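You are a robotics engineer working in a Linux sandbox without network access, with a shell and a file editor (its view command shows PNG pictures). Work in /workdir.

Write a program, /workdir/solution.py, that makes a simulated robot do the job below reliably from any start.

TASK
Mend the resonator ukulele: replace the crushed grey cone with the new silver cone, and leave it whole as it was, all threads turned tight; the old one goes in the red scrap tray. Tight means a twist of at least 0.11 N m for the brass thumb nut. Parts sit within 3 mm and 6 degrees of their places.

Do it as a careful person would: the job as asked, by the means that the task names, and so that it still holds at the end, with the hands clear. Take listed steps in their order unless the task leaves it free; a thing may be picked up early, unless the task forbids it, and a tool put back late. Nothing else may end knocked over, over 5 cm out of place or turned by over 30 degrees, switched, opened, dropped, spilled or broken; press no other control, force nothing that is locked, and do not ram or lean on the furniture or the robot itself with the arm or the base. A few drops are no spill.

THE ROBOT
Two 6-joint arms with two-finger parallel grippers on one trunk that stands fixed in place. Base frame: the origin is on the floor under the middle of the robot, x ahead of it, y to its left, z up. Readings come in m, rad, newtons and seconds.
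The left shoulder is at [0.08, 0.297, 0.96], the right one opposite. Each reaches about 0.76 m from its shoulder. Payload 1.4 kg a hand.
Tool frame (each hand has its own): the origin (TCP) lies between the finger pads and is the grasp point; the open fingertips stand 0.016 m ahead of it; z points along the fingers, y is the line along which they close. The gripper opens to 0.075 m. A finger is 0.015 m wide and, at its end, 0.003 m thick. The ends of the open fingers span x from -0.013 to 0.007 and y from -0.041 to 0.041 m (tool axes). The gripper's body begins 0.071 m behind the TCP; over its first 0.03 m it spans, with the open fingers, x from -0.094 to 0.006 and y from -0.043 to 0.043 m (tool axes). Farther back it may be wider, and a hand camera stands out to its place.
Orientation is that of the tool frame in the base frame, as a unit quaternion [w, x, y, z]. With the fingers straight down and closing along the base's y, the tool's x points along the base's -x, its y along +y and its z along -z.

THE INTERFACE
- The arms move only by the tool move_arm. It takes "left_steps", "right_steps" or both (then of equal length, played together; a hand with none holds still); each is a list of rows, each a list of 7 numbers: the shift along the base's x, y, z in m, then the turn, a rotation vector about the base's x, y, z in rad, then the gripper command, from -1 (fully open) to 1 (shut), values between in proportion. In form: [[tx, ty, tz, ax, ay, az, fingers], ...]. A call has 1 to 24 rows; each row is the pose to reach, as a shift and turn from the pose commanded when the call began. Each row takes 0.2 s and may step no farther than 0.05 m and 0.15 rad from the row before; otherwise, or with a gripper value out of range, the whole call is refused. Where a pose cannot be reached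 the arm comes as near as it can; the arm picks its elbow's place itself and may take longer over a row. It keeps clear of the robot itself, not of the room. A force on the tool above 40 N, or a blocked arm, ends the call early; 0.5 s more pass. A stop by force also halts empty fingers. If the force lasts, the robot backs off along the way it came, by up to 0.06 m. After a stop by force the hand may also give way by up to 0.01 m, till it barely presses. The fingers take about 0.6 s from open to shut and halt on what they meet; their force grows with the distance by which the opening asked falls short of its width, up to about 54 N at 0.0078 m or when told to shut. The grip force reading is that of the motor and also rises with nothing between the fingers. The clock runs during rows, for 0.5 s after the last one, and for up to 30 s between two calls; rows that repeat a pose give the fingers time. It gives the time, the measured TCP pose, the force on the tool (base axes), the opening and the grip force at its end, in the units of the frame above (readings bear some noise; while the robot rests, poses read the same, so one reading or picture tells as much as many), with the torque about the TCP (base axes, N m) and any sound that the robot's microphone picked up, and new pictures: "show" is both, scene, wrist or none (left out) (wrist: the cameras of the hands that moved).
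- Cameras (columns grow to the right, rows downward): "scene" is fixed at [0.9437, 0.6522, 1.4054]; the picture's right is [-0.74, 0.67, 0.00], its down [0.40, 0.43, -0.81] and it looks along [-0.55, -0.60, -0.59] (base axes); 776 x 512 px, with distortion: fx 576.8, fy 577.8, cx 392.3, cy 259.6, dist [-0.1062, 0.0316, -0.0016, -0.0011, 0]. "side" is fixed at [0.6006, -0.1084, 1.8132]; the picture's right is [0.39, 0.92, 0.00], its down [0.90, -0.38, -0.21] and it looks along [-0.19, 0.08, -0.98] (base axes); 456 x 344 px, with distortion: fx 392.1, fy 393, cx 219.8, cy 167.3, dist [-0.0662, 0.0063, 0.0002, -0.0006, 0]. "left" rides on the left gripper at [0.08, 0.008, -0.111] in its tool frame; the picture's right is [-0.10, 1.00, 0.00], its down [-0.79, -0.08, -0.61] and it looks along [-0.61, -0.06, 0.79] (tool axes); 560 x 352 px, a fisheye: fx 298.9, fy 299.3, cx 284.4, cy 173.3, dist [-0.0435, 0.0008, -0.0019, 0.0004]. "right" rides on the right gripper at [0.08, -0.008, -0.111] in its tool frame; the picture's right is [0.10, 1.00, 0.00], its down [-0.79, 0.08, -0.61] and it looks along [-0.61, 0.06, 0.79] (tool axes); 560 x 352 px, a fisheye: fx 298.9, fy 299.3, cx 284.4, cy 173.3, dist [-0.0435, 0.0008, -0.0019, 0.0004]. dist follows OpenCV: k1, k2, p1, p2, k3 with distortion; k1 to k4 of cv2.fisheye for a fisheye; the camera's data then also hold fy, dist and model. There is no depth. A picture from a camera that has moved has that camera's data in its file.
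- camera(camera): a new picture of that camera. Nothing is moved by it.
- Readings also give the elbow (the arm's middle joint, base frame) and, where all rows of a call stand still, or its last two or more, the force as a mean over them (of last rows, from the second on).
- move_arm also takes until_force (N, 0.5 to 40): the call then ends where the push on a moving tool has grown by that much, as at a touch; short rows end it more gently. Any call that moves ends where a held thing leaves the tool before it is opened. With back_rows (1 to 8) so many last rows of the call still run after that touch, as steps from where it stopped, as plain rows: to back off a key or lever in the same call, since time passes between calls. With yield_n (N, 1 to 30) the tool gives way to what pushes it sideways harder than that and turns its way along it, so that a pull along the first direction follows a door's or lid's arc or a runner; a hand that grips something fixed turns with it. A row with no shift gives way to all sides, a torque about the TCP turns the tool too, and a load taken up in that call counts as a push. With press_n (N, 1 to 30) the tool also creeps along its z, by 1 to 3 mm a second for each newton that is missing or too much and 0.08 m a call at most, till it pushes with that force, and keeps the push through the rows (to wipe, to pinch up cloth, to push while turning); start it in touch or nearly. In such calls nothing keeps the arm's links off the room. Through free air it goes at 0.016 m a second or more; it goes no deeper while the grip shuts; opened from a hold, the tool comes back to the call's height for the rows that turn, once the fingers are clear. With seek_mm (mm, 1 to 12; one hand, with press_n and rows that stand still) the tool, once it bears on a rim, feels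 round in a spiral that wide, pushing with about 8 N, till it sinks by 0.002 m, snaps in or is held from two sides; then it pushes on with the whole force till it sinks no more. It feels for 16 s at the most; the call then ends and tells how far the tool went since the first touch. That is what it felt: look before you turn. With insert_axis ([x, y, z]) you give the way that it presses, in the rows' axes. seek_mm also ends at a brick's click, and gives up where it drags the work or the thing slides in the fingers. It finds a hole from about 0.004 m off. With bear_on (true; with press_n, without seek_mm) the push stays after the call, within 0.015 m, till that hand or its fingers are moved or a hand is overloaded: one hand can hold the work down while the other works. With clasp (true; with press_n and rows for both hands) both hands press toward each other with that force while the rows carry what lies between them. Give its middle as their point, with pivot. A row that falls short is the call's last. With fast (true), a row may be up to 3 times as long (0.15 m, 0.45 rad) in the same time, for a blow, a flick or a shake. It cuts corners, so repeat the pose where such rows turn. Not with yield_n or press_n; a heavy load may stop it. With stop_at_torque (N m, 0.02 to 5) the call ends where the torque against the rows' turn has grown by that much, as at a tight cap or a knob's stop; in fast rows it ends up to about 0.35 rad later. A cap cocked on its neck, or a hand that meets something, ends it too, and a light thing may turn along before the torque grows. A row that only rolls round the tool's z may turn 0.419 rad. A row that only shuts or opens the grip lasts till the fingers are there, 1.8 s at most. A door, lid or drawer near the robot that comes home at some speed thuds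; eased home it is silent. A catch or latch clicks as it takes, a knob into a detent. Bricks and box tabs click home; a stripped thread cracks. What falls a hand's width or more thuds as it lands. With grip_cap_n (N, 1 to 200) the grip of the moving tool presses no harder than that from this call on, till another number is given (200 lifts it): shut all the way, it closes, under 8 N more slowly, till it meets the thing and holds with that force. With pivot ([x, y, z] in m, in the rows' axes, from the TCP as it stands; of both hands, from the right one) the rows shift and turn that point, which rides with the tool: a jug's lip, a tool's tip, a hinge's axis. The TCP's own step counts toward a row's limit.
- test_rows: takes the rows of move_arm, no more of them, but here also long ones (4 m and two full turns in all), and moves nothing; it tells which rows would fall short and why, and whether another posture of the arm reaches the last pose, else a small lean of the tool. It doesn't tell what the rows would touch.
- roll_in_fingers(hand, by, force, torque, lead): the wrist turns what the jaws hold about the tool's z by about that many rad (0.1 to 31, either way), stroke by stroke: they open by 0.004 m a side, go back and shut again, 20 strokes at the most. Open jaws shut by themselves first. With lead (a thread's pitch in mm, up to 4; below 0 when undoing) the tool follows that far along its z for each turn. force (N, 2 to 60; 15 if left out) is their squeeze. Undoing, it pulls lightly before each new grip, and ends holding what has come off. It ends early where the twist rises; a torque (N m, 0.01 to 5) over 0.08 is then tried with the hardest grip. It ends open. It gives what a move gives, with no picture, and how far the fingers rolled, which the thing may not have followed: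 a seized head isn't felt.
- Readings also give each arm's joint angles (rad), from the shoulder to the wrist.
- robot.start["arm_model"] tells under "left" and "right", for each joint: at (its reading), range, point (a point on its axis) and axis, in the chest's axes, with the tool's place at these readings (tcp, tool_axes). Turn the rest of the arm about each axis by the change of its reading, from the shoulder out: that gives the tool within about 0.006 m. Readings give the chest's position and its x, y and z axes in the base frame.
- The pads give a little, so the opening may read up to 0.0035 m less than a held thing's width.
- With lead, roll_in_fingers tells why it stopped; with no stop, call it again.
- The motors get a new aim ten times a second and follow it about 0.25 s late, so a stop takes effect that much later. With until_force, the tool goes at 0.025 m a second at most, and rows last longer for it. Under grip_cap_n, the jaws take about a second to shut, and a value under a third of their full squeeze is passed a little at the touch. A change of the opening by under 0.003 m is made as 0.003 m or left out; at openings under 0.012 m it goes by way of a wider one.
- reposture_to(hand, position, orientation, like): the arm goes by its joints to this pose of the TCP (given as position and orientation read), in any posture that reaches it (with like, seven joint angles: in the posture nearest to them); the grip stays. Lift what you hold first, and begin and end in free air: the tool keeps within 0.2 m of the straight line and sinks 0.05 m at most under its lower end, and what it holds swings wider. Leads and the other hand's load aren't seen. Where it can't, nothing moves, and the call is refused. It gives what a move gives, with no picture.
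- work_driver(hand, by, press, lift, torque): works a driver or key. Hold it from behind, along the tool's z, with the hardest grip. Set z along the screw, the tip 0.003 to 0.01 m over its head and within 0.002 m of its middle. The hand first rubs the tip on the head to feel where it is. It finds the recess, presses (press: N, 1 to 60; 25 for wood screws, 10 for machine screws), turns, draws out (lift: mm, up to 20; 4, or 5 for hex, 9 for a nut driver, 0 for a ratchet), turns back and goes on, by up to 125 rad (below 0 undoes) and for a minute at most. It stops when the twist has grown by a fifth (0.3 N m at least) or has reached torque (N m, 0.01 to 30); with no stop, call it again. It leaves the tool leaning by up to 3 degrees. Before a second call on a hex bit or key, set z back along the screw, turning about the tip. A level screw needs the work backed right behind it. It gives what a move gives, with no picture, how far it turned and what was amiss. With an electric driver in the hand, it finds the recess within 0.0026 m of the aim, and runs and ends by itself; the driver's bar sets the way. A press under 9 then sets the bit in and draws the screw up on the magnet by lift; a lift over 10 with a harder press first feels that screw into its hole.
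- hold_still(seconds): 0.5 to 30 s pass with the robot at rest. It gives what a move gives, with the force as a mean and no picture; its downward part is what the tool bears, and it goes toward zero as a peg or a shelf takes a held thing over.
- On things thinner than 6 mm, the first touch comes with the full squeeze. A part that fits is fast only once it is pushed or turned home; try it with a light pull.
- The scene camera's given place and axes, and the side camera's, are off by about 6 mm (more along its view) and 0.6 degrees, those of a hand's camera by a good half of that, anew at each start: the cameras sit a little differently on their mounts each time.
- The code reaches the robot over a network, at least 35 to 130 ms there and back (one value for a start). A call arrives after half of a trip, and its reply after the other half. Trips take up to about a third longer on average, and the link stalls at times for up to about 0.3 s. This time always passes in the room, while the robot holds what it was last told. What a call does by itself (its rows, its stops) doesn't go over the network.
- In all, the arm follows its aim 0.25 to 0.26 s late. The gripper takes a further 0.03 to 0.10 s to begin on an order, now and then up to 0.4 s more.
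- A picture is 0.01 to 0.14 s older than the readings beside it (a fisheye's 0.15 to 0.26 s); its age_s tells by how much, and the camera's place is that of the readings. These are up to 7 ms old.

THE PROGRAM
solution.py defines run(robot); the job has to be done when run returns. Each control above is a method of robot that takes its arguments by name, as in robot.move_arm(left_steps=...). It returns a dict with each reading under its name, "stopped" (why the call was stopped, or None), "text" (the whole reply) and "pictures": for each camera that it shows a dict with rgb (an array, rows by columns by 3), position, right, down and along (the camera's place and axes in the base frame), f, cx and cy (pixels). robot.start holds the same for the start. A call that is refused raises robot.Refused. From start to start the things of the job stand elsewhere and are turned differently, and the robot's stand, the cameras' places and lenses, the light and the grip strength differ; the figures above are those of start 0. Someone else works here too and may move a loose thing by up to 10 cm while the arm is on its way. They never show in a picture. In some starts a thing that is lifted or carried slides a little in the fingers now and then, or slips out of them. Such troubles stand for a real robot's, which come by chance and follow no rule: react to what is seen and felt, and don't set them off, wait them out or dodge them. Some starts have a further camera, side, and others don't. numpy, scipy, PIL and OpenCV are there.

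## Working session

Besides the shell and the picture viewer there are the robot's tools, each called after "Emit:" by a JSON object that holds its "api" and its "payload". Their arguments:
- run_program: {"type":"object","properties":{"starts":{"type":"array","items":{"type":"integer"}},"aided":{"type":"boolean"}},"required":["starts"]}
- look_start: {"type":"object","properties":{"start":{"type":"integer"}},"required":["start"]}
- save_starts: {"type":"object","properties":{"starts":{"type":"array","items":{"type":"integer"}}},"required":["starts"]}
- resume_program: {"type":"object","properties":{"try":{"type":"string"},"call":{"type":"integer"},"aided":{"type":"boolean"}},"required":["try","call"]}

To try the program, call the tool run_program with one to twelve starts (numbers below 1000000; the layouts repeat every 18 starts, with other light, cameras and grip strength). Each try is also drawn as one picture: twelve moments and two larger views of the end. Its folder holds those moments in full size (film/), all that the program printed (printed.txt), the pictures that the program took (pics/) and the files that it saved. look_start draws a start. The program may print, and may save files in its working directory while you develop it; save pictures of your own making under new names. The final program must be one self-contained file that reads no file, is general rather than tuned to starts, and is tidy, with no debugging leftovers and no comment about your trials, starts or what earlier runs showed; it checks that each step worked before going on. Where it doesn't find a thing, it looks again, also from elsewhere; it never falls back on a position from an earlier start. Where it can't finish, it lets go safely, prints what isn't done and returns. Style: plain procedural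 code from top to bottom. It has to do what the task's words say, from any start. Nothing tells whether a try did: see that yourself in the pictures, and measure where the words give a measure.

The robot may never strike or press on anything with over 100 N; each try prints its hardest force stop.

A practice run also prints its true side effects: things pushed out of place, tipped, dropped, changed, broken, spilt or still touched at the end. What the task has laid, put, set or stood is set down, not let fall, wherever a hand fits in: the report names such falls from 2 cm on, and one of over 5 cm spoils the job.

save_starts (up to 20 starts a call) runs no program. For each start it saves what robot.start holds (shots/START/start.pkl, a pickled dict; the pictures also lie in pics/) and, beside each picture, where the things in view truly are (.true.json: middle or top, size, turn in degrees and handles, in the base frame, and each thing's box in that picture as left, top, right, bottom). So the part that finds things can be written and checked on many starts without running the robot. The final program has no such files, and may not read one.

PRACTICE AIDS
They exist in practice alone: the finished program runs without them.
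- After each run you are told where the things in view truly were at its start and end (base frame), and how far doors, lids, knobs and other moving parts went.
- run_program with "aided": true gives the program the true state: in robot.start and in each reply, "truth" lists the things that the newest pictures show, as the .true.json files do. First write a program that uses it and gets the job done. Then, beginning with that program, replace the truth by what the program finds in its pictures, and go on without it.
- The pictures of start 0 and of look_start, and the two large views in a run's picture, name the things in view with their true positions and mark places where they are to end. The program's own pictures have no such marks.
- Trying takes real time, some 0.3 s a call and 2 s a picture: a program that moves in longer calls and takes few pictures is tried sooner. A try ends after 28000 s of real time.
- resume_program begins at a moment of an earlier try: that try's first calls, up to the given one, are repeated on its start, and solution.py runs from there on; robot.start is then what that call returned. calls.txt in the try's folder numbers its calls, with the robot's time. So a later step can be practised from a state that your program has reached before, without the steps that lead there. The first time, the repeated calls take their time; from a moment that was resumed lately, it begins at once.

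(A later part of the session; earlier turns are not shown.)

```bash
cd /workdir; ls; wc -l src/*.py; cat build.py
```

```text
V.pkl
__pycache__
build.py
core.py
crop.py
dev.py
dots.pkl
dv.py
ed.py
lib0.py
meas.py
mont.py
nt
nutdata.pkl
nutdata.py
pics
pics.py
pp.py
runs
shots
solution.py
src
start0
summ.py
t1.py
t10.py
t11.py
t12.py
t13.py
t14.py
t15.py
t16.py
t17.py
t2.py
t20.py
t21.py
t22.py
t23.py
t24.py
t25.py
t26.py
t3.py
t30.py
t31.py
t32.py
t33.py
t34.py
t35.py
t36.py
t37.py
t38.py
t4.py
t5.py
t6.py
t7.py
t8.py
t9.py
v
x1.py
   91 src/a_geom.py
   93 src/b_parts.py
  144 src/c_vision.py
  125 src/d_arm.py
  122 src/e_move.py
  204 src/f_things.py
  162 src/g_room.py
  195 src/h_carry.py
  151 src/i_nuts.py
  138 src/y_run.py
   78 src/z_dev.py
 1503 total
"""build.py [dev] [last=N] [resume=run:step] [extra=file]"""
import sys, glob, re
o = dict(a.split('=') if '=' in a else (a, 1) for a in sys.argv[1:])
s = ''.join(open(f).read() for f in sorted(glob.glob('/workdir/src/[a-y]_*.py')))
if 'dev' in o:
    r = o.get('resume'); r = (r.split(':')[0], int(r.split(':')[1])) if r else None
    s += open('/workdir/src/z_dev.py').read() + f"LAST = {o.get('last', 99)}\nRESUME = {r!r}\nRETRY = {'noretry' not in o}\nEXTRA = {o.get('extra')!r}\n"
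    if r:
        import pickle
        for f in sorted(glob.glob(f'/workdir/runs/{r[0]}*/step%02d.pkl' % r[1])): print(f.split('/')[3], 'resume at call', pickle.load(open(f, 'rb'))[0])
else:
    s = re.sub(r'(?m)^ *(if [^:\n]*: )?(note|truth)\(.*\n', '', s)
compile(s, 'solution.py', 'exec'); open(o.get('out', '/workdir/solution.py'), 'w').write(s); print(s.count('\n'), 'lines')
```

```bash
cd /workdir; cat src/a_geom.py src/b_parts.py src/c_vision.py
```

```text
from types import SimpleNamespace

import cv2
import numpy as np
from numpy.linalg import inv, norm
from scipy.ndimage import map_coordinates
from scipy.optimize import least_squares
from scipy.spatial.transform import Rotation

MM = 0.001
DEG = np.pi / 180
UP = np.array([0.0, 0.0, 1.0])


class Trouble(Exception):
    """A step could not be done."""


# ---------------------------------------------------------------- poses and cameras

def rigid(turn=np.eye(3), place=(0, 0, 0)):
    pose = np.eye(4)
    pose[:3, :3], pose[:3, 3] = turn, place
    return pose


def rot(vector):
    return cv2.Rodrigues(np.array(vector, float))[0]


def rotvec(turn):
    return Rotation.from_matrix(turn).as_rotvec()


def twist(x):
    return rigid(rot(x[3:6]), x[:3])


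def untwist(pose):
    return np.r_[pose[:3, 3], rotvec(pose[:3, :3])]


def level(x, y, z, yaw=0.0):
    return rigid(rot(UP * yaw), (x, y, z))


def raised(pose, height):
    return level(0, 0, height) @ pose


def apply(pose, points):
    return np.asarray(points, float) @ pose[:3, :3].T + pose[:3, 3]


def yaw_of(pose):
    return np.arctan2(pose[1, 0], pose[0, 0])


def slant_of(pose):
    return np.arccos(np.clip(pose[2, 2], -1, 1))


def wrap(angle):
    return (angle + np.pi) % (2 * np.pi) - np.pi


def squared_up(axes):
    u, _, v = np.linalg.svd(axes)
    return u @ v


def camera_pose(picture):
    return rigid(squared_up(np.c_[picture['right'], picture['down'], picture['along']]), picture['position'])


def project(view, points):
    """Pixels of points given in the world."""
    lens, k = view.lens, view.lens['dist']
    x, y, z = np.moveaxis((points - view.pose[:3, 3]) @ view.pose[:3, :3], -1, 0)
    if lens['model'] == 'fisheye':
        r = np.hypot(x, y) + 1e-12
        t = np.minimum(np.arctan2(r, z), 1.6)
        s = t * np.polyval([k[3], k[2], k[1], k[0], 1], t * t) / r
        u, v = x * s, y * s
    else:
        x, y = x / np.maximum(z, MM), y / np.maximum(z, MM)
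        r2 = np.minimum(x * x + y * y, 1.5)
        s = np.polyval([k[4], k[1], k[0], 1], r2)
        u = x * s + 2 * k[2] * x * y + k[3] * (r2 + 2 * x * x)
        v = y * s + 2 * k[3] * x * y + k[2] * (r2 + 2 * y * y)
    return np.stack([lens['f'] * u + lens['cx'], lens['fy'] * v + lens['cy']], -1)


# ---------------------------------------------------------------- the parts' shapes
# An outline is rows of: point, direction along it, colour layer, the sign of that layer's rise outward,
# and from where the edge shows (1: from outside only, -1: from inside only, 0: from everywhere).

LIGHT, GREEN, YELLOW, TEAL, BRASS = range(5)
TABLE = 0.740
DECK = TABLE + 58 * MM


def ring(x, y, z, radius, count, layer, sign, arc=(0, 360)):
    a = np.interp(np.arange(count) + 0.5, [0, count], arc) * DEG
    cos, sin, one = np.cos(a), np.sin(a), np.ones(count)
    return np.c_[(x + radius * cos) * MM, (y + radius * sin) * MM, z * MM * one, -sin, cos, 0 * one,
                 layer * one, sign * one, 0 * one]


def stroke(start, end, count, layer, sign):
    start, step = np.array(start, float), np.subtract(end, start)
    points = start + step * ((np.arange(count) + 0.5) / count)[:, None]
    return np.c_[points * MM, np.tile([*(step / norm(step)), layer, sign, 0], (count, 1))]


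def prism(top, depth):
    """The silhouette of an upright wall that reaches depth millimetres down from the outline top."""
    return np.vstack([top + [0, 0, 0, 0, 0, 0, 0, 0, -1], top + [0, 0, -depth * MM, 0, 0, 0, 0, 0, 1]])


def box(x, y, z, spacing, layer, sign):
    corners = np.array([(x, -y, z), (x, y, z), (-x, y, z), (-x, -y, z), (x, -y, z)])
    return np.vstack([stroke(a, b, max(2, int(norm(b - a) / spacing)), layer, sign)
                      for a, b in zip(corners, corners[1:])])


def plate_dots():
    dots = []
    for radius, height, phase, size in ((64, 4.3, 0, 3.6), (52, 7.0, 7.5, 2.8), (41, 9.5, 0, 2.1)):
        for angle in (np.arange(24) * 15 + phase) * DEG:
            x, y = radius * np.cos(angle), radius * np.sin(angle)
            if abs(x) > 12 or radius > 60:
                dots.append(ring(x, y, 0, size, 6, LIGHT, 1))
                dots[-1][:, 2] = height * MM - 0.225 * (norm(dots[-1][:, :2], axis=1) - radius * MM)
    return np.vstack(dots)


def finger_outline(gap):
    """The fingers' edges as the hand's camera sees them, in the tool's frame."""
    edges = []
    for side in (1, -1):
        for start, end, count in (((-9.6, 0, 12), (-33.0, 1.0, -15), 14), ((6, 6.4, -4), (6, 3.3, 13), 8),
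                                  ((6, 17.7, -35), (6, 7.7, -11), 12), ((2, 0, 16), (-4, 0, 16), 3),
                                  ((6, 1.7, 16), (6, 0.7, 16), 1)):
            ends = [(x, side * (gap / MM / 2 + y), z) for x, y, z in (start, end)]
            edges.append(stroke(*ends, count, LIGHT, side))
    return np.vstack(edges)


def finger_blocks(gap):
    """Convex blocks that hold the fingers and the front of the gripper, in the tool's frame."""
    tip = [(6, 0, 16), (6, 3, 16), (-6, 0, 16), (-6, 3, 16), (6, 0, -8), (6, 7, -8), (-27, 0, -8), (-27, 7, -8)]
    root = tip[4:] + [(6, 0, -55), (6, 26, -55), (-68, 0, -55), (-68, 26, -55)]
    blocks = [(np.array(block) * MM + [0, gap / 2, 0]) * [1, side, 1] for block in (tip, root) for side in (1, -1)]
    return blocks + [np.array([(x, y, z) for x in (6, -94) for y in (-60, 0, 60) for z in (-56, -100)]) * MM]


def mound(radius, top_radius, height):
    """Two rings of points that enclose a round part."""
    return ring(0, 0, 0, radius, 24, 0, 0)[:, :3], ring(0, 0, height, top_radius, 24, 0, 0)[:, :3]


# The body's frame is on its deck, in the middle of the well, x toward the neck; the seated plate shares it.
STUDS = [(85 * np.cos(a * DEG), 85 * np.sin(a * DEG)) for a in (180, 50, -50)]
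SOUND_HOLES = np.vstack([ring(130, y, 0.2, 11, 24, LIGHT, 1) for y in (38, -38)])
RIM = np.vstack([ring(0, 0, -1, 99.3, 48, TEAL, -1, (55, 305)), ring(102, 0, -1, 71.1, 12, TEAL, -1, (15, 95)),
                 ring(102, 0, -1, 71.1, 12, TEAL, -1, (-95, -15))])
SIDES = prism(RIM, 56)
OPEN_BODY = np.vstack([SOUND_HOLES, SIDES[:len(RIM)], ring(0, 0, 0, 76.6, 96, TEAL, 1)])
BODY_HULL = (np.vstack([RIM[:, :3] - UP * 57 * MM, [173 * MM, 0, -58 * MM]]), RIM[:, :3] + UP * 11 * MM)

# A loose part's frame is in the middle of its underside; the plate's strap and the bridge's saddle run along y.
PLATE = np.vstack([plate_dots(), ring(0, 0, 1.7, 94.3, 72, GREEN, 1), ring(0, 0, 11.4, 27.7, 24, LIGHT, 1),
                   stroke((10, -20, 28), (10, 20, 28), 12, LIGHT, -1),
                   stroke((-10, 20, 28), (-10, -20, 28), 12, LIGHT, -1),
                   *[ring(x, y, 1.7, 2.9, 10, LIGHT, 0) for x, y in STUDS]])
COVERED_BODY = np.vstack([PLATE, SOUND_HOLES])
NUT = np.vstack([prism(ring(0, 0, 8.8, 7.5, 32, BRASS, -1), 8.7), ring(0, 0, 9, 2.7, 12, LIGHT, 1)])
BRIDGE = np.vstack([prism(ring(0, 0, 7.7, 22, 48, LIGHT, 1), 7.4), box(1.9, 19, 16, 2, LIGHT, -1)])
HUB = ring(0, 0, 31, 11.8, 32, LIGHT, 0)
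CONE = np.vstack([ring(0, 0, 0.5, 75.4, 96, GREEN, 1), ring(0, 0, 0.5, 70, 48, LIGHT, 0), HUB])
CRUSHED_CONE = np.vstack([ring(0, 0, 0.5, 75.4, 96, GREEN, 0), HUB])
TRAY = prism(box(97.5, 97.5, 28, 6, GREEN, 1), 27)
TRAY_HULL = tuple(box(99, 99, z, 6, 0, 0)[:, :3] for z in (0, 28))


# ---------------------------------------------------------------- finding outlines in pictures

def make_view(picture, pose):
    """A picture split into colour contrasts, with the camera's pose and the pixels that may be used."""
    rgb = cv2.GaussianBlur(picture['rgb'].astype(np.float32), (0, 0), 0.6)
    r, g, b = np.moveaxis(rgb, -1, 0)
    layers = np.stack([(r + g + b) / 3, g - r, (r + g) / 2 - b, b - r, 120 * (r + g - 2 * b) / (r + g + 30)])
    scale = cv2.GaussianBlur(layers[LIGHT], (0, 0), 2) + 30
    return SimpleNamespace(lens=picture, pose=pose, rgb=rgb, layers=layers, scale=scale,
                           clear=np.ones(r.shape, np.float32))


def hide(view, points, margin=3):
    """Leave out the part of the picture that a convex thing covers."""
    hull = cv2.convexHull(np.clip(project(view, points), -2000, 2000).round().astype(np.int32))
    cv2.fillConvexPoly(view.clear, hull, 0)
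    cv2.polylines(view.clear, [hull], True, 0, 2 * margin)


def sample(image, pixels):
    return map_coordinates(image, [pixels[..., 1], pixels[..., 0]], order=1)


def showing(view, shape, pose):
    """Which points of an outline show from the side on which the camera is."""
    toward = apply(inv(pose), view.pose[:3, 3]) - shape[:, :3]
    return shape[:, 8] * (toward[:, 0] * shape[:, 4] - toward[:, 1] * shape[:, 3]) >= 0


def top_down(view, images, middle, half, cell):
    """Images laid flat on the level plane through middle; rows run along y, columns along x."""
    steps = np.arange(-half, half + 1) * cell
    x, y = np.meshgrid(middle[0] + steps, middle[1] + steps)
    pixels = project(view, np.stack([x, y, np.full_like(x, middle[2])], -1)).astype(np.float32)
    return [cv2.remap(image, pixels[..., 0], pixels[..., 1], cv2.INTER_LINEAR) for image in images]


def search(view, shape, guess, reach, turns=(0.0,), cell=MM, count=1):
    """Slide an outline over the plane of its guessed pose: the best (score, pose) pairs."""
    eye = view.pose[:3, 3]
    plane = apply(guess, shape[:, :3])[:, 2].mean()
    size = int(1.3 * norm(shape[:, :2], axis=1).max() / cell) + 12
    span = int(reach / cell) + 1
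    middle = np.r_[guess[:2, 3], plane]
    clear, scale, *layers = top_down(view, [view.clear, view.scale, *view.layers], middle, size + span, cell)
    clear = cv2.erode(clear, np.ones((5, 5)))
    slopes = {}
    for layer in np.unique(shape[:, 6]).astype(int):
        flat = cv2.GaussianBlur(layers[layer], (0, 0), 1.0)
        slope = (cv2.Sobel(flat, -1, 1, 0) + 1j * cv2.Sobel(flat, -1, 0, 1)) / np.maximum(scale, 1)
        slopes[layer] = clear * slope / (abs(slope) + 0.15)
    best, best_turn = np.full((2 * span + 1,) * 2, -1.0), np.zeros((2 * span + 1,) * 2)
    for turn in turns:
        pose = guess @ level(0, 0, 0, turn)
        points, along = apply(pose, shape[:, :3]), shape[:, 3:6] @ pose[:3, :3].T
        shown = showing(view, shape, pose)
        points = eye + (points - eye) * ((plane - eye[2]) / (points[:, 2] - eye[2]))[:, None]
        column, row = np.clip(((points - middle)[:, :2] / cell).round().astype(int) + size, 0, 2 * size).T
        outward = along[:, 1] - 1j * along[:, 0]
        score = 0
        for layer, slope in slopes.items():
            for signed in (True, False):
                chosen = shown & (shape[:, 6] == layer) & ((shape[:, 7] != 0) == signed)
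                if chosen.any():
                    stencil = np.zeros((2 * size + 1,) * 2, complex)
                    np.add.at(stencil, (row[chosen], column[chosen]),
                              (outward * shape[:, 7] if signed else outward ** 2)[chosen])
                    field = slope if signed else slope ** 2 / (abs(slope) + 1e-9)
                    for part in (np.real, np.imag):
                        score = score + cv2.matchTemplate(np.float32(part(field)), np.float32(part(stencil)),
                                                          cv2.TM_CCORR) / shown.sum()
        best_turn[score > best] = turn
        best = np.maximum(best, score)
    found = []
    for _ in range(count):
        row, column = np.unravel_index(best.argmax(), best.shape)
        shift = level((column - span) * cell, (row - span) * cell, 0)
        found.append((best[row, column], shift @ guess @ level(0, 0, 0, best_turn[row, column])))
        cv2.circle(best, (int(column), int(row)), 5, -1, -1)
    return found


def find_edges(view, shape, pose, width):
    """Across each point of an outline, the strongest fitting edge within width pixels."""
    points = apply(pose, shape[:, :3])
    pixels = project(view, points)
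    along = project(view, points + 0.1 * MM * shape[:, 3:6] @ pose[:3, :3].T) - pixels
    across = np.c_[-along[:, 1], along[:, 0]] / (norm(along, axis=1)[:, None] + 1e-12)
    steps = np.arange(-width - 1, width + 1.01, 0.25)
    track = pixels[:, None] + across[:, None] * steps[:, None]
    profile = np.zeros(track.shape[:2])
    for layer in np.unique(shape[:, 6]).astype(int):
        profile[shape[:, 6] == layer] = sample(view.layers[layer], track[shape[:, 6] == layer])
    rise = profile[:, 8:] - profile[:, :-8]
    rise = np.where(shape[:, 7:8] == 0, abs(rise), rise * shape[:, 7:8])
    peak, each = rise.argmax(1), np.arange(len(shape))
    inner = np.clip(peak, 1, rise.shape[1] - 2)
    a, b, c = rise[each, inner - 1], rise[each, inner], rise[each, inner + 1]
    offset = steps[4:-4][inner] + 0.25 * np.clip(0.5 * (a - c) / (a - 2 * b + c - 1e-9), -1, 1)
    visible = (sample(view.clear, track[:, [0, len(steps) // 2, -1]]) > 0.99).all(1) & showing(view, shape, pose)
    strong = visible & (peak == inner) & (b > 0.045 * sample(view.scale, pixels))
    return pixels + across * offset[:, None], across, visible, strong


def fit(view, shape, start, spread, widths=(5, 3, 2, 2), guess=None):
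    """Fit an outline's pose to the edges in a view, near guess as far as spread says.

    Gives the pose, its doubt, how many of the outline's points lie on an edge, and their share of the visible ones.
    """
    guess = start if guess is None else guess
    x = untwist(inv(guess) @ start) / spread

    def misses(x):
        return ((project(view, apply(guess @ twist(x * spread), shape[:, :3])) - edge) * across).sum(1)[strong]

    for width in widths:
        edge, across, visible, strong = find_edges(view, shape, guess @ twist(x * spread), width)
        for _ in range(4):
            miss = misses(x)
            slope = np.stack([(misses(x + 1e-3 * step) - miss) / 1e-3 for step in np.eye(6)], 1)
            weight = 2 / (1 + (miss / (0.25 * width)) ** 2)
            doubt = inv(slope.T * weight @ slope + np.eye(6))
            x = x - doubt @ (slope.T @ (weight * miss) + x)
    hits = int((abs(misses(x)) < 1).sum())
    return SimpleNamespace(pose=guess @ twist(x * spread), doubt=np.sqrt(np.diag(doubt)) * spread,
                           hits=hits, share=hits / max(16, visible.sum()))


def best_of(fits):
    """The first of some fits, unless a later one is clearly better; the rest is left untried after a very good one."""
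    best = None
    for found in fits:
        if best is None or found.hits > 1.12 * best.hits + 2:
            best = found
        if best.share > 0.85:
            break
    return best


def freedom(slide, rise, slant, turn):
    """Spread of a fit: millimetres along and above the thing's plane, degrees of slant and turn."""
    return np.array([slide * MM, slide * MM, rise * MM, slant * DEG, slant * DEG, turn * DEG])
```

```bash
cd /workdir; cat src/d_arm.py src/e_move.py src/f_things.py
```

```text
# ---------------------------------------------------------------- the arms: read pose and true pose

JOINTS = [0, 1, 3, 4, 5, 6]


def make_arm(robot, side):
    start, model = robot.start, robot.start['arm_model'][side]
    chest = rigid(squared_up(np.array(start['chest axes']).T), start['chest position'])
    axes = np.array(model['axis'])[JOINTS] @ chest[:3, :3].T
    arm = SimpleNamespace(robot=robot, side=side, axes=axes / norm(axes, axis=1)[:, None],
                          pivots=apply(chest, np.array(model['point'])[JOINTS]),
                          zero=np.array(model['at'])[JOINTS], limits=np.array(model['range'])[JOINTS],
                          tool=chest @ rigid(squared_up(np.array(model['tool_axes']).T), model['tcp']),
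                          errors=np.zeros(len(ERROR_SPREAD)), opening=0.075, load=None, held=None, ready=False)
    take_reading(arm, start)
    arm.aim = arm.read
    arm.mount = arm.given_mount = inv(arm.read) @ camera_pose(start['pictures'][side])
    return arm


def take_reading(arm, reply):
    w, x, y, z = reply[arm.side + '_orientation']
    arm.reply = reply
    arm.read = rigid(Rotation.from_quat([x, y, z, w]).as_matrix(), reply[arm.side + '_position'])
    arm.angles = np.array(reply[arm.side + '_joint angles'])[JOINTS]
    arm.gap = reply[arm.side + '_finger_gap']


def chain(arm, angles):
    """The tool's pose, and the joints' axes and pivots, at these joint angles."""
    pose, axes, pivots = np.eye(4), np.zeros((6, 3)), np.zeros((6, 3))
    for j in range(6):
        axes[j], pivots[j] = pose[:3, :3] @ arm.axes[j], apply(pose, arm.pivots[j])
        turn = rot(arm.axes[j] * (angles[j] - arm.zero[j]))
        pose = pose @ rigid(turn, arm.pivots[j] - turn @ arm.pivots[j])
    return pose @ arm.tool, axes, pivots


def joint_angles(arm, pose, seed=None):
    """Joint angles that give a read pose, elbow up; None beyond the arm's reach."""
    if seed is None:
        wrist = apply(pose, [-0.044, 0, -0.2]) - arm.pivots[0]
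        bearing = np.arctan2(wrist[1], wrist[0])
        roll = wrap(np.arctan2(-pose[0, 1], pose[1, 1]) - bearing)
        seed = [bearing * arm.axes[0, 2], 0.7, 1.3, 1.0, np.pi / 2, roll * np.sign(arm.axes[5, 2])]
    angles = np.array(seed, float)
    for _ in range(25):
        tool, axes, pivots = chain(arm, angles)
        miss = np.r_[pose[:3, 3] - tool[:3, 3], 0.2 * cv2.Rodrigues(pose[:3, :3] @ tool[:3, :3].T)[0].ravel()]
        if norm(miss) < 0.02 * MM:
            return angles
        slope = np.r_[np.cross(axes, tool[:3, 3] - pivots).T, 0.2 * axes.T]
        step = np.linalg.solve(slope.T @ slope + 1e-6 * np.eye(6), slope.T @ miss)
        angles += step * min(1, 0.4 / abs(step).max())
        angles[2] = max(angles[2], 0.3)
    return None


# Errors of an arm: six joint offsets, the sag of three joints under the arm's weight, and a height.
ERROR_SPREAD = np.array([0.01, 0.03, 0.03, 0.03, 0.03, 0.04, 0.03, 0.03, 0.05, 0.004])


def correction(arm, angles, errors):
    """What takes the read pose to the true one at these joint angles."""
    tool, axes, pivots = chain(arm, angles)
    lever = (axes * np.cross(apply(tool, [-0.044, 0, -0.15]) - pivots, -UP)).sum(1)
    offsets = errors[:6] + np.r_[0, errors[6:9], 0, 0] * lever
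    return level(0, 0, errors[9]) @ chain(arm, angles + offsets)[0] @ inv(tool)


def true_pose(arm):
    return correction(arm, arm.angles, arm.errors) @ arm.read


def to_read(arm, pose, seed=None):
    """The read pose and the joint angles at which the tool truly has this pose; None, None if there are none."""
    read = pose if seed is None else inv(correction(arm, seed, arm.errors)) @ pose
    for _ in range(2):
        seed = joint_angles(arm, read, seed)
        if seed is None:
            return None, None
        read = inv(correction(arm, seed, arm.errors)) @ pose
    return read, seed


def hand_pose(point, heading, tilt, pinch=(0, 0, 0)):
    """The tool's pose with its point pinch at point, the fingers leaning toward heading by tilt."""
    turn = rot(UP * heading) @ rot([0, -tilt, 0]) @ np.diag([-1.0, 1.0, -1.0])
    return rigid(turn, point - turn @ np.array(pinch, float))


def calibrate_mount(arm, picture):
    """Find the hand camera's place from the fingers in its picture."""
    view, outline = make_view(picture, arm.given_mount), finger_outline(arm.gap)
    sight = arm.given_mount[:3, 2]
    found = max((fit(view, outline, rigid(place=sight * depth * MM), freedom(10, 10, 0.3, 0.3),
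                     (16, 10, 6, 4, 2, 2), np.eye(4)) for depth in (-8, 0, 8)), key=lambda found: found.share)
    return inv(found.pose) @ arm.given_mount, found.share


def hand_view(arm, hide_fingers=True):
    """The newest picture of the hand's camera."""
    tool = true_pose(arm)
    view = make_view(arm.reply['pictures'][arm.side], tool @ arm.mount)
    for block in finger_blocks(arm.gap) if hide_fingers else ():
        hide(view, apply(tool, block))
    return view


def calibrate_arm(arm, sightings):
    """Fit the arm's errors to sightings of the level body: joint angles, read pose, its pose from the tool, doubt."""
    def misses(x):
        body, rows = level(x[0], x[1], DECK, x[2]), [x[3:]]
        for angles, read, seen, doubt in sightings:
            off = untwist(inv(body) @ correction(arm, angles, x[3:] * ERROR_SPREAD) @ read @ seen)
            rows.append(off / np.hypot(freedom(0.6, 0.4, 0.15, 0.15), 2 * doubt))
        return np.concatenate(rows)

    first = sightings[0][1] @ sightings[0][2]
    result = least_squares(misses, np.r_[first[:2, 3], yaw_of(first), arm.errors / ERROR_SPREAD],
                           loss='soft_l1', f_scale=2, x_scale='jac')
    arm.errors = result.x[3:] * ERROR_SPREAD
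    return level(*result.x[:2], DECK, result.x[2]), np.sqrt(np.mean(result.fun ** 2))


# ---------------------------------------------------------------- moving

CRUISE = DECK + 72 * MM
TIP = np.array([0, 0, 16 * MM])
BEAM_FRONT, BEAM_TOP = 0.172, 0.865


def bearing(arm, point):
    x, y = point[:2] - arm.pivots[0, :2]
    return np.arctan2(y, x)


def heading_of(tool):
    return np.arctan2(-tool[0, 1], tool[1, 1])


def pinch_pose(point, heading, tilt):
    """The tool's pose for gripping what stands over point, with the fingertips' lowest corner at its height."""
    x = 6 * MM * min(tilt / 0.9, 1)
    return hand_pose(point + UP * (6 * MM - x) * np.sin(tilt), heading, tilt, TIP + [x, 0, 0])


def at_cruise(tool):
    return raised(tool, max(0, CRUISE - apply(tool, TIP)[2]))


def in_reach(arm, tool, spare=1):
    """Whether the arm gets there, for a plan with something to spare, and its camera keeps off its shoulder."""
    from_base = [norm(pose[:2, 3] - arm.pivots[0, :2]) for pose in (tool, tool @ arm.mount)]
    if from_base[0] > 0.75 or from_base[1] < 0.1 + 0.01 * spare:
        return False
    angles, margin = to_read(arm, tool)[1], 0.01 + 0.06 * spare
    return angles is not None and angles[2] > 0.33 + 0.24 * spare and \
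        (angles > arm.limits[:, 0] + margin).all() and (angles < arm.limits[:, 1] - margin).all()


def play(arm, reads, openings, **options):
    """Run one call's rows, which go through these read poses at these finger openings."""
    rows = [[*(read[:3, 3] - arm.aim[:3, 3]).tolist(), *rotvec(read[:3, :3] @ arm.aim[:3, :3].T).tolist(),
             float(1 - opening / 0.0375)] for read, opening in zip(reads, openings)]
    take_reading(arm, arm.robot.move_arm(**{arm.side + '_steps': rows}, **options))
    arm.opening, arm.aim = openings[-1], reads[-1]
    stopped, off = arm.reply['stopped'], untwist(inv(arm.aim) @ arm.read)
    off = max(norm(off[:3]), 0.15 * norm(off[3:]))
    if stopped or off > (4 if 'out of reach' in arm.reply['text'] else 20) * MM:
        arm.aim = arm.read
    if stopped and 'stop_at_torque' not in options or not stopped and off > 20 * MM:
        raise Trouble(stopped or 'the arm did not get where it was sent')


def follow(arm, poses, openings=None, look=False, **options):
    """Go through true poses, a row for each or as many as the rows' limits ask; with look, take a picture there."""
    pace = 3 if options.get('fast') else 1
    reads, gaps, angles = [arm.aim], [], arm.angles
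    for pose, opening in zip(poses, openings or [arm.opening] * len(poses)):
        read, angles = to_read(arm, pose, angles)
        if read is None:
            raise Trouble('a pose is out of reach')
        last = reads[-1]
        shift, spin = read[:3, 3] - last[:3, 3], rotvec(read[:3, :3] @ last[:3, :3].T)
        count = int(max(norm(shift) / 0.048, norm(spin) / 0.148) / pace) + 1
        reads += [rigid(rot(spin * k) @ last[:3, :3], last[:3, 3] + shift * k)
                  for k in np.linspace(0, 1, count + 1)[1:]]
        gaps += [opening] * count
    reads, gaps = reads[1:] + reads[-1:] * 2 * look, gaps + gaps[-1:] * 2 * look
    while len(reads) > 24:
        play(arm, reads[:20], gaps[:20], **options)
        reads, gaps = reads[20:], gaps[20:]
    play(arm, reads, gaps, **options, **({'show': 'wrist'} if look else {}))


def aimed_pose(arm):
    return correction(arm, arm.angles, arm.errors) @ arm.aim


def sweep_round(arm, start, end, step=0.04):
    """Poses from start to end that swing round the arm's base and turn the hand through its forward heading."""
    ends = []
    for tool in (start, end):
        angle, heading = bearing(arm, tool[:3, 3]), heading_of(tool)
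        ends.append([norm(tool[:2, 3] - arm.pivots[0, :2]), angle, tool[2, 3], wrap(heading - angle),
                     *rotvec(tool[:3, :3] @ hand_pose(UP, heading, 0)[:3, :3].T) @ rot(UP * heading)])
    change = np.subtract(ends[1], ends[0])
    length = norm([change[0], change[1] * max(ends[0][0], ends[1][0]), change[2]])
    count = int(max(length / step, norm([change[1] + change[3], *change[4:6]]) / 0.135, abs(change[3]) / 0.2)) + 1
    poses = []
    for radius, angle, z, swing, *lean in np.linspace(*ends, count + 1)[1:]:
        place = [*arm.pivots[0, :2] + radius * np.array([np.cos(angle), np.sin(angle)]), z]
        poses.append(rigid(rot(UP * (angle + swing)) @ rot(lean) @ np.diag([-1.0, 1.0, -1.0]), place))
    return poses


def move(arm, tool, step=0.03, **options):
    follow(arm, sweep_round(arm, aimed_pose(arm), tool, step), **options)


def travel(arm, tool, **options):
    """Go to a pose by way of a height at which the hand and its load clear everything on the table."""
    stops = [aimed_pose(arm), at_cruise(aimed_pose(arm)), at_cruise(tool), tool]
    poses = [pose for start, end in zip(stops, stops[1:]) if not np.allclose(start, end, atol=2 * MM)
             for pose in sweep_round(arm, start, end)]
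    follow(arm, poses or [tool], **options)


def settle(arm, tool):
    """Go to a nearby pose exactly; gives the shift that makes up for the joints' friction there."""
    move(arm, tool, 0.015)
    trim = rigid(place=(tool - true_pose(arm))[:3, 3])
    follow(arm, [trim @ tool] * 2)
    return trim


def set_fingers(arm, opening, **options):
    play(arm, [arm.aim] * 3, [opening] * 3, **options)


def park(arm):
    side = 1 if arm.side == 'left' else -1
    arm.opening = 0.075
    travel(arm, hand_pose(np.array([0.26, 0.45 * side, 0.95]), 0.6 * side, 10 * DEG))


# ---------------------------------------------------------------- the things, and looking for them

def make_thing(name, outline, hull, period=0, **more):
    """Something to be found; period is the turn, in degrees, after which it looks the same (0: any turn)."""
    return SimpleNamespace(name=name, outline=outline, hull=hull, period=period * DEG, pose=None, seated=False,
                           radius=norm(hull[0][:, :2], axis=1).max(), **more)


def make_part(name, outline, hull, grip, width, seat, depth, period=0):
    """A thing to be carried. In millimetres: how high it is gripped, how wide it is there, where it sits
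    in the body's frame, and how far above that seat it meets its stud, pin or well."""
    return make_thing(name, outline, hull, period, grip=grip * MM, width=width * MM, depth=depth * MM,
                      seat=level(*np.array(seat) * MM))


def make_job(robot):
    job = SimpleNamespace(robot=robot, left=make_arm(robot, 'left'), right=make_arm(robot, 'right'), kept=None)
    job.body = make_thing('body', COVERED_BODY, BODY_HULL, 360)
    job.tray = make_thing('tray', TRAY, TRAY_HULL, 90)
    job.nuts = [make_part('thumb nut', NUT, mound(8, 8, 9), 2, 16, (x, y, 7), 3) for x, y in STUDS]
    job.plate = make_part('cover plate', PLATE, mound(94.5, 45, 28.5), 19, 20, (0, 0, 0), 10, 360)
    job.bridge = make_part('bridge', BRIDGE, mound(22, 20, 16), 9.5, 4, (0, 0, 7), 6, 180)
    job.old_cone = make_part('crushed cone', CRUSHED_CONE, mound(75.5, 13, 33), 22.5, 24, (0, 0, -24), 24)
    job.new_cone = make_part('new cone', CONE, mound(75.5, 13, 33), 22.5, 24, (0, 0, -24), 24)
    for nut in job.nuts:
        nut.bias = None
    job.parts = [*job.nuts, job.plate, job.bridge, job.old_cone, job.new_cone]
    for part in job.parts:
        part.seated = part is not job.new_cone
    return job


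def place(job, thing, pose):
    """Note where a thing is; the seated parts go with the body."""
    thing.pose = pose
    for part in job.parts:
        if part.seated and job.body.pose is not None:
            part.pose = job.body.pose @ part.seat


def loose_things(job):
    return [thing for thing in (job.body, job.tray, *job.parts) if thing.pose is not None and not thing.seated]


def hide_others(job, view, thing, height):
    """Leave the other things out of a view, but not one on which a thing at this height would lie."""
    for other in loose_things(job):
        under = other is job.body and height > DECK - 30 * MM or other is job.tray and thing is job.old_cone
        if other is not thing and not under:
            hide(view, apply(other.pose, np.vstack(other.hull)))
    return view


def outline_of(job, thing):
    return OPEN_BODY if thing is job.body and not job.plate.seated else thing.outline


def turns_of(thing, span=2 * np.pi):
    """Turns to try; their step divides that of the plate's rings of holes, so no hole is favoured over the next."""
    count = int(min(thing.period, span) / (6 * DEG))
    return np.arange(-count, count + 1) * 3 * DEG


def sight(job, arm, thing, reach=0.02):
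    """Whether the newest picture shows a thing within reach of where it was last; its pose is then renewed."""
    if arm.load:
        arm.load.pose = true_pose(arm) @ arm.held
    outline, last = outline_of(job, thing), level(*thing.pose[:3, 3], yaw_of(thing.pose))
    view = hide_others(job, hand_view(arm), thing, last[2, 3])
    spread = freedom(3, min(2, thing.radius / 0.012), 0.4, 2)
    searches = [(0, ()), (0.02, turns_of(thing, 0.25)), (reach, turns_of(thing))][:2 + (reach > 0.02)]
    guesses = (search(view, outline, last, span, turns, max(0.7 * MM, span / 90))[0][1] if span else last
               for span, turns in searches)
    found = best_of(fit(view, outline, guess, spread) for guess in guesses)
    note('sight', thing.name, round(found.share, 2), found.hits, pose=found.pose, was=last)
    if found.share < (0.45 if outline is NUT else 0.6) or found.hits < 16:
        return False
    place(job, thing, found.pose)
    return True


def look_pose(arm, point, swing=0.0, tilt=10 * DEG, height=CRUISE):
    """A pose from which the hand's camera sees a point, as near as can be to this swing from the bearing and tilt."""
    outward = norm(point[:2] - arm.pivots[0, :2]) > 0.3
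    for k in range(9):
        lean = tilt + 5 * DEG * k if outward else min(tilt, 10 * DEG)
        turn = swing * 0.8 ** k if outward else swing + np.copysign(10 * DEG * k, swing)
        tool = hand_pose(point, bearing(arm, point) + turn, lean, TIP + UP * (height - point[2]) / np.cos(lean))
        if in_reach(arm, tool):
            return tool
    raise Trouble('a place is too far off to be looked at')


def fixed_views(job):
    names = [name for name in ('scene', 'side') if name in job.robot.start['pictures']]
    pictures = [job.robot.camera(camera=name)['pictures'][name] for name in names]
    return [make_view(picture, camera_pose(picture)) for picture in pictures]


def table_views(arm):
    """Pictures of all the table that the arm can reach, taken from above and from both sides."""
    views, side = [], 1 if arm.side == 'left' else -1
    arm.opening = 0.075
    for angle, swing in ((15, 95), (-15, 95), (-45, 95), (-30, -95), (0, -95), (30, -95)):
        place = arm.pivots[0] + rot(UP * side * angle * DEG) @ [0.41, 0, 0]
        tools = [hand_pose(np.r_[place[:2], z], side * (angle + swing) * DEG, 0, TIP) for z in (0.92, 0.9, 0.88)]
        travel(arm, next((tool for tool in tools if in_reach(arm, tool)), tools[-1]), look=True)
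        views.append(hand_view(arm))
    return views


def likely_poses(job, views, thing, heights):
    """Where on the table the views suggest a thing to be, the likeliest first."""
    outline = np.vstack([SIDES, outline_of(job, thing)[::2]]) if thing is job.body else thing.outline
    cell, found = np.clip(thing.radius / 12, 1.5 * MM, 3 * MM), []
    for view in views:
        for height in heights:
            masked = hide_others(job, SimpleNamespace(**{**vars(view), 'clear': view.clear.copy()}), thing, height)
            found += search(masked, outline, level(0.45, 0.1, height), 0.45, turns_of(thing), cell, 3)
    poses = []
    for score, pose in sorted(found, key=lambda pair: -pair[0]):
        reached = thing is job.tray or thing is job.old_cone or norm(pose[:2, 3] - job.left.pivots[0, :2]) < 0.7
        if reached and pose[0, 3] > BEAM_FRONT and all(norm((pose - other)[:3, 3]) > 0.03 for other in poses):
            if len(poses) < 2: note('likely', thing.name, round(score, 2), pose=pose)
            poses.append(pose)
    return poses[:4]


def locate(job, arm, thing, swing=0.0, tilt=10 * DEG):
    """Find a thing with the hand's camera: where it was last, else near there, else anywhere on the table."""
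    def found_at(pose):
        thing.pose = pose
        for height in (CRUISE, CRUISE + 0.08):
            try:
                travel(arm, look_pose(arm, thing.pose[:3, 3], swing, tilt, height), look=True)
            except Trouble:
                continue
            if sight(job, arm, thing, 0.13):
                return True
        return False

    if thing.pose is not None and found_at(thing.pose):
        return
    heights = [DECK] if thing is job.body else [TABLE] if thing is job.tray else [TABLE, DECK + 2 * MM]
    thing.pose = None
    park(arm)
    for take_views in (lambda: fixed_views(job), lambda: table_views(arm)):
        if any(found_at(pose) for pose in likely_poses(job, take_views(), thing, heights)):
            return
        thing.pose = None
    raise Trouble(f'the {thing.name} is nowhere to be seen')


def calibrate(job, arm):
    """Learn the arm's errors from pictures of the body taken in different postures."""
    body, sightings = job.body, []
    stances = [(0, 10, 120), (-95, 10, 80), (-35, 30, 70), (0, 5, 70), (35, 30, 70), (95, 10, 80)]
    for swing, tilt, height in stances * 2:
        travel(arm, look_pose(arm, body.pose[:3, 3], swing * DEG, tilt * DEG, DECK + height * MM), look=True)
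        view, outline = hand_view(arm), outline_of(job, body)
        searches = [(0.04, turns, rise) for rise in (0, -0.012, 0.012) for turns in ([0.0], turns_of(body, 0.25))]
        searches = searches * bool(sightings) + [(0.13, turns_of(body), rise) for rise in (0, -0.012, 0.012)]
        guesses = (search(view, np.vstack([outline, SIDES]), raised(body.pose, rise), reach, turns,
                          max(MM, reach / 90))[0][1] for reach, turns, rise in searches)
        found = best_of(fit(view, outline, guess, freedom(10, 10, 3, 3), (6, 4, 3, 2, 2)) for guess in guesses)
        if found.share < 0.7 or found.hits < 60:
            note('calibrate: no body', round(found.share, 2), found.hits)
            if sightings:
                continue
            break
        sightings.append((arm.angles, arm.read, inv(true_pose(arm)) @ found.pose, found.doubt))
        pose, misfit = calibrate_arm(arm, sightings)
        note('calibrate', round(found.share, 2), found.hits, round(misfit, 2), (found.doubt * [1e3, 1e3, 1e3, 57, 57, 57]).round(1), pose=pose)
        if misfit > 2:
            sightings = sightings[-1:]
            pose, _ = calibrate_arm(arm, sightings)
        place(job, body, pose)
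        if len(sightings) == len(stances):
            arm.ready = True
            break
    return arm.ready


def prepare_arm(job, arm):
    """Find the hand camera's place on its mount and the body on the table, and calibrate the arm by them."""
    park(arm)
    for _ in range(3):
        follow(arm, [aimed_pose(arm)], look=True)
        arm.mount, share = calibrate_mount(arm, arm.reply['pictures'][arm.side])
        note('mount', round(share, 2), pose=inv(arm.given_mount) @ arm.mount)
        if share > 0.6:
            break
        travel(arm, level(0.04, 0, 0) @ aimed_pose(arm))
    else:
        raise Trouble('the hand camera does not show the fingers')
    if job.body.pose is not None and calibrate(job, arm):
        return
    for take_views in (lambda: fixed_views(job), lambda: table_views(arm)):
        for job.body.pose in likely_poses(job, take_views(), job.body, [DECK]):
            if calibrate(job, arm):
                return
    raise Trouble('the ukulele is nowhere to be seen')
```

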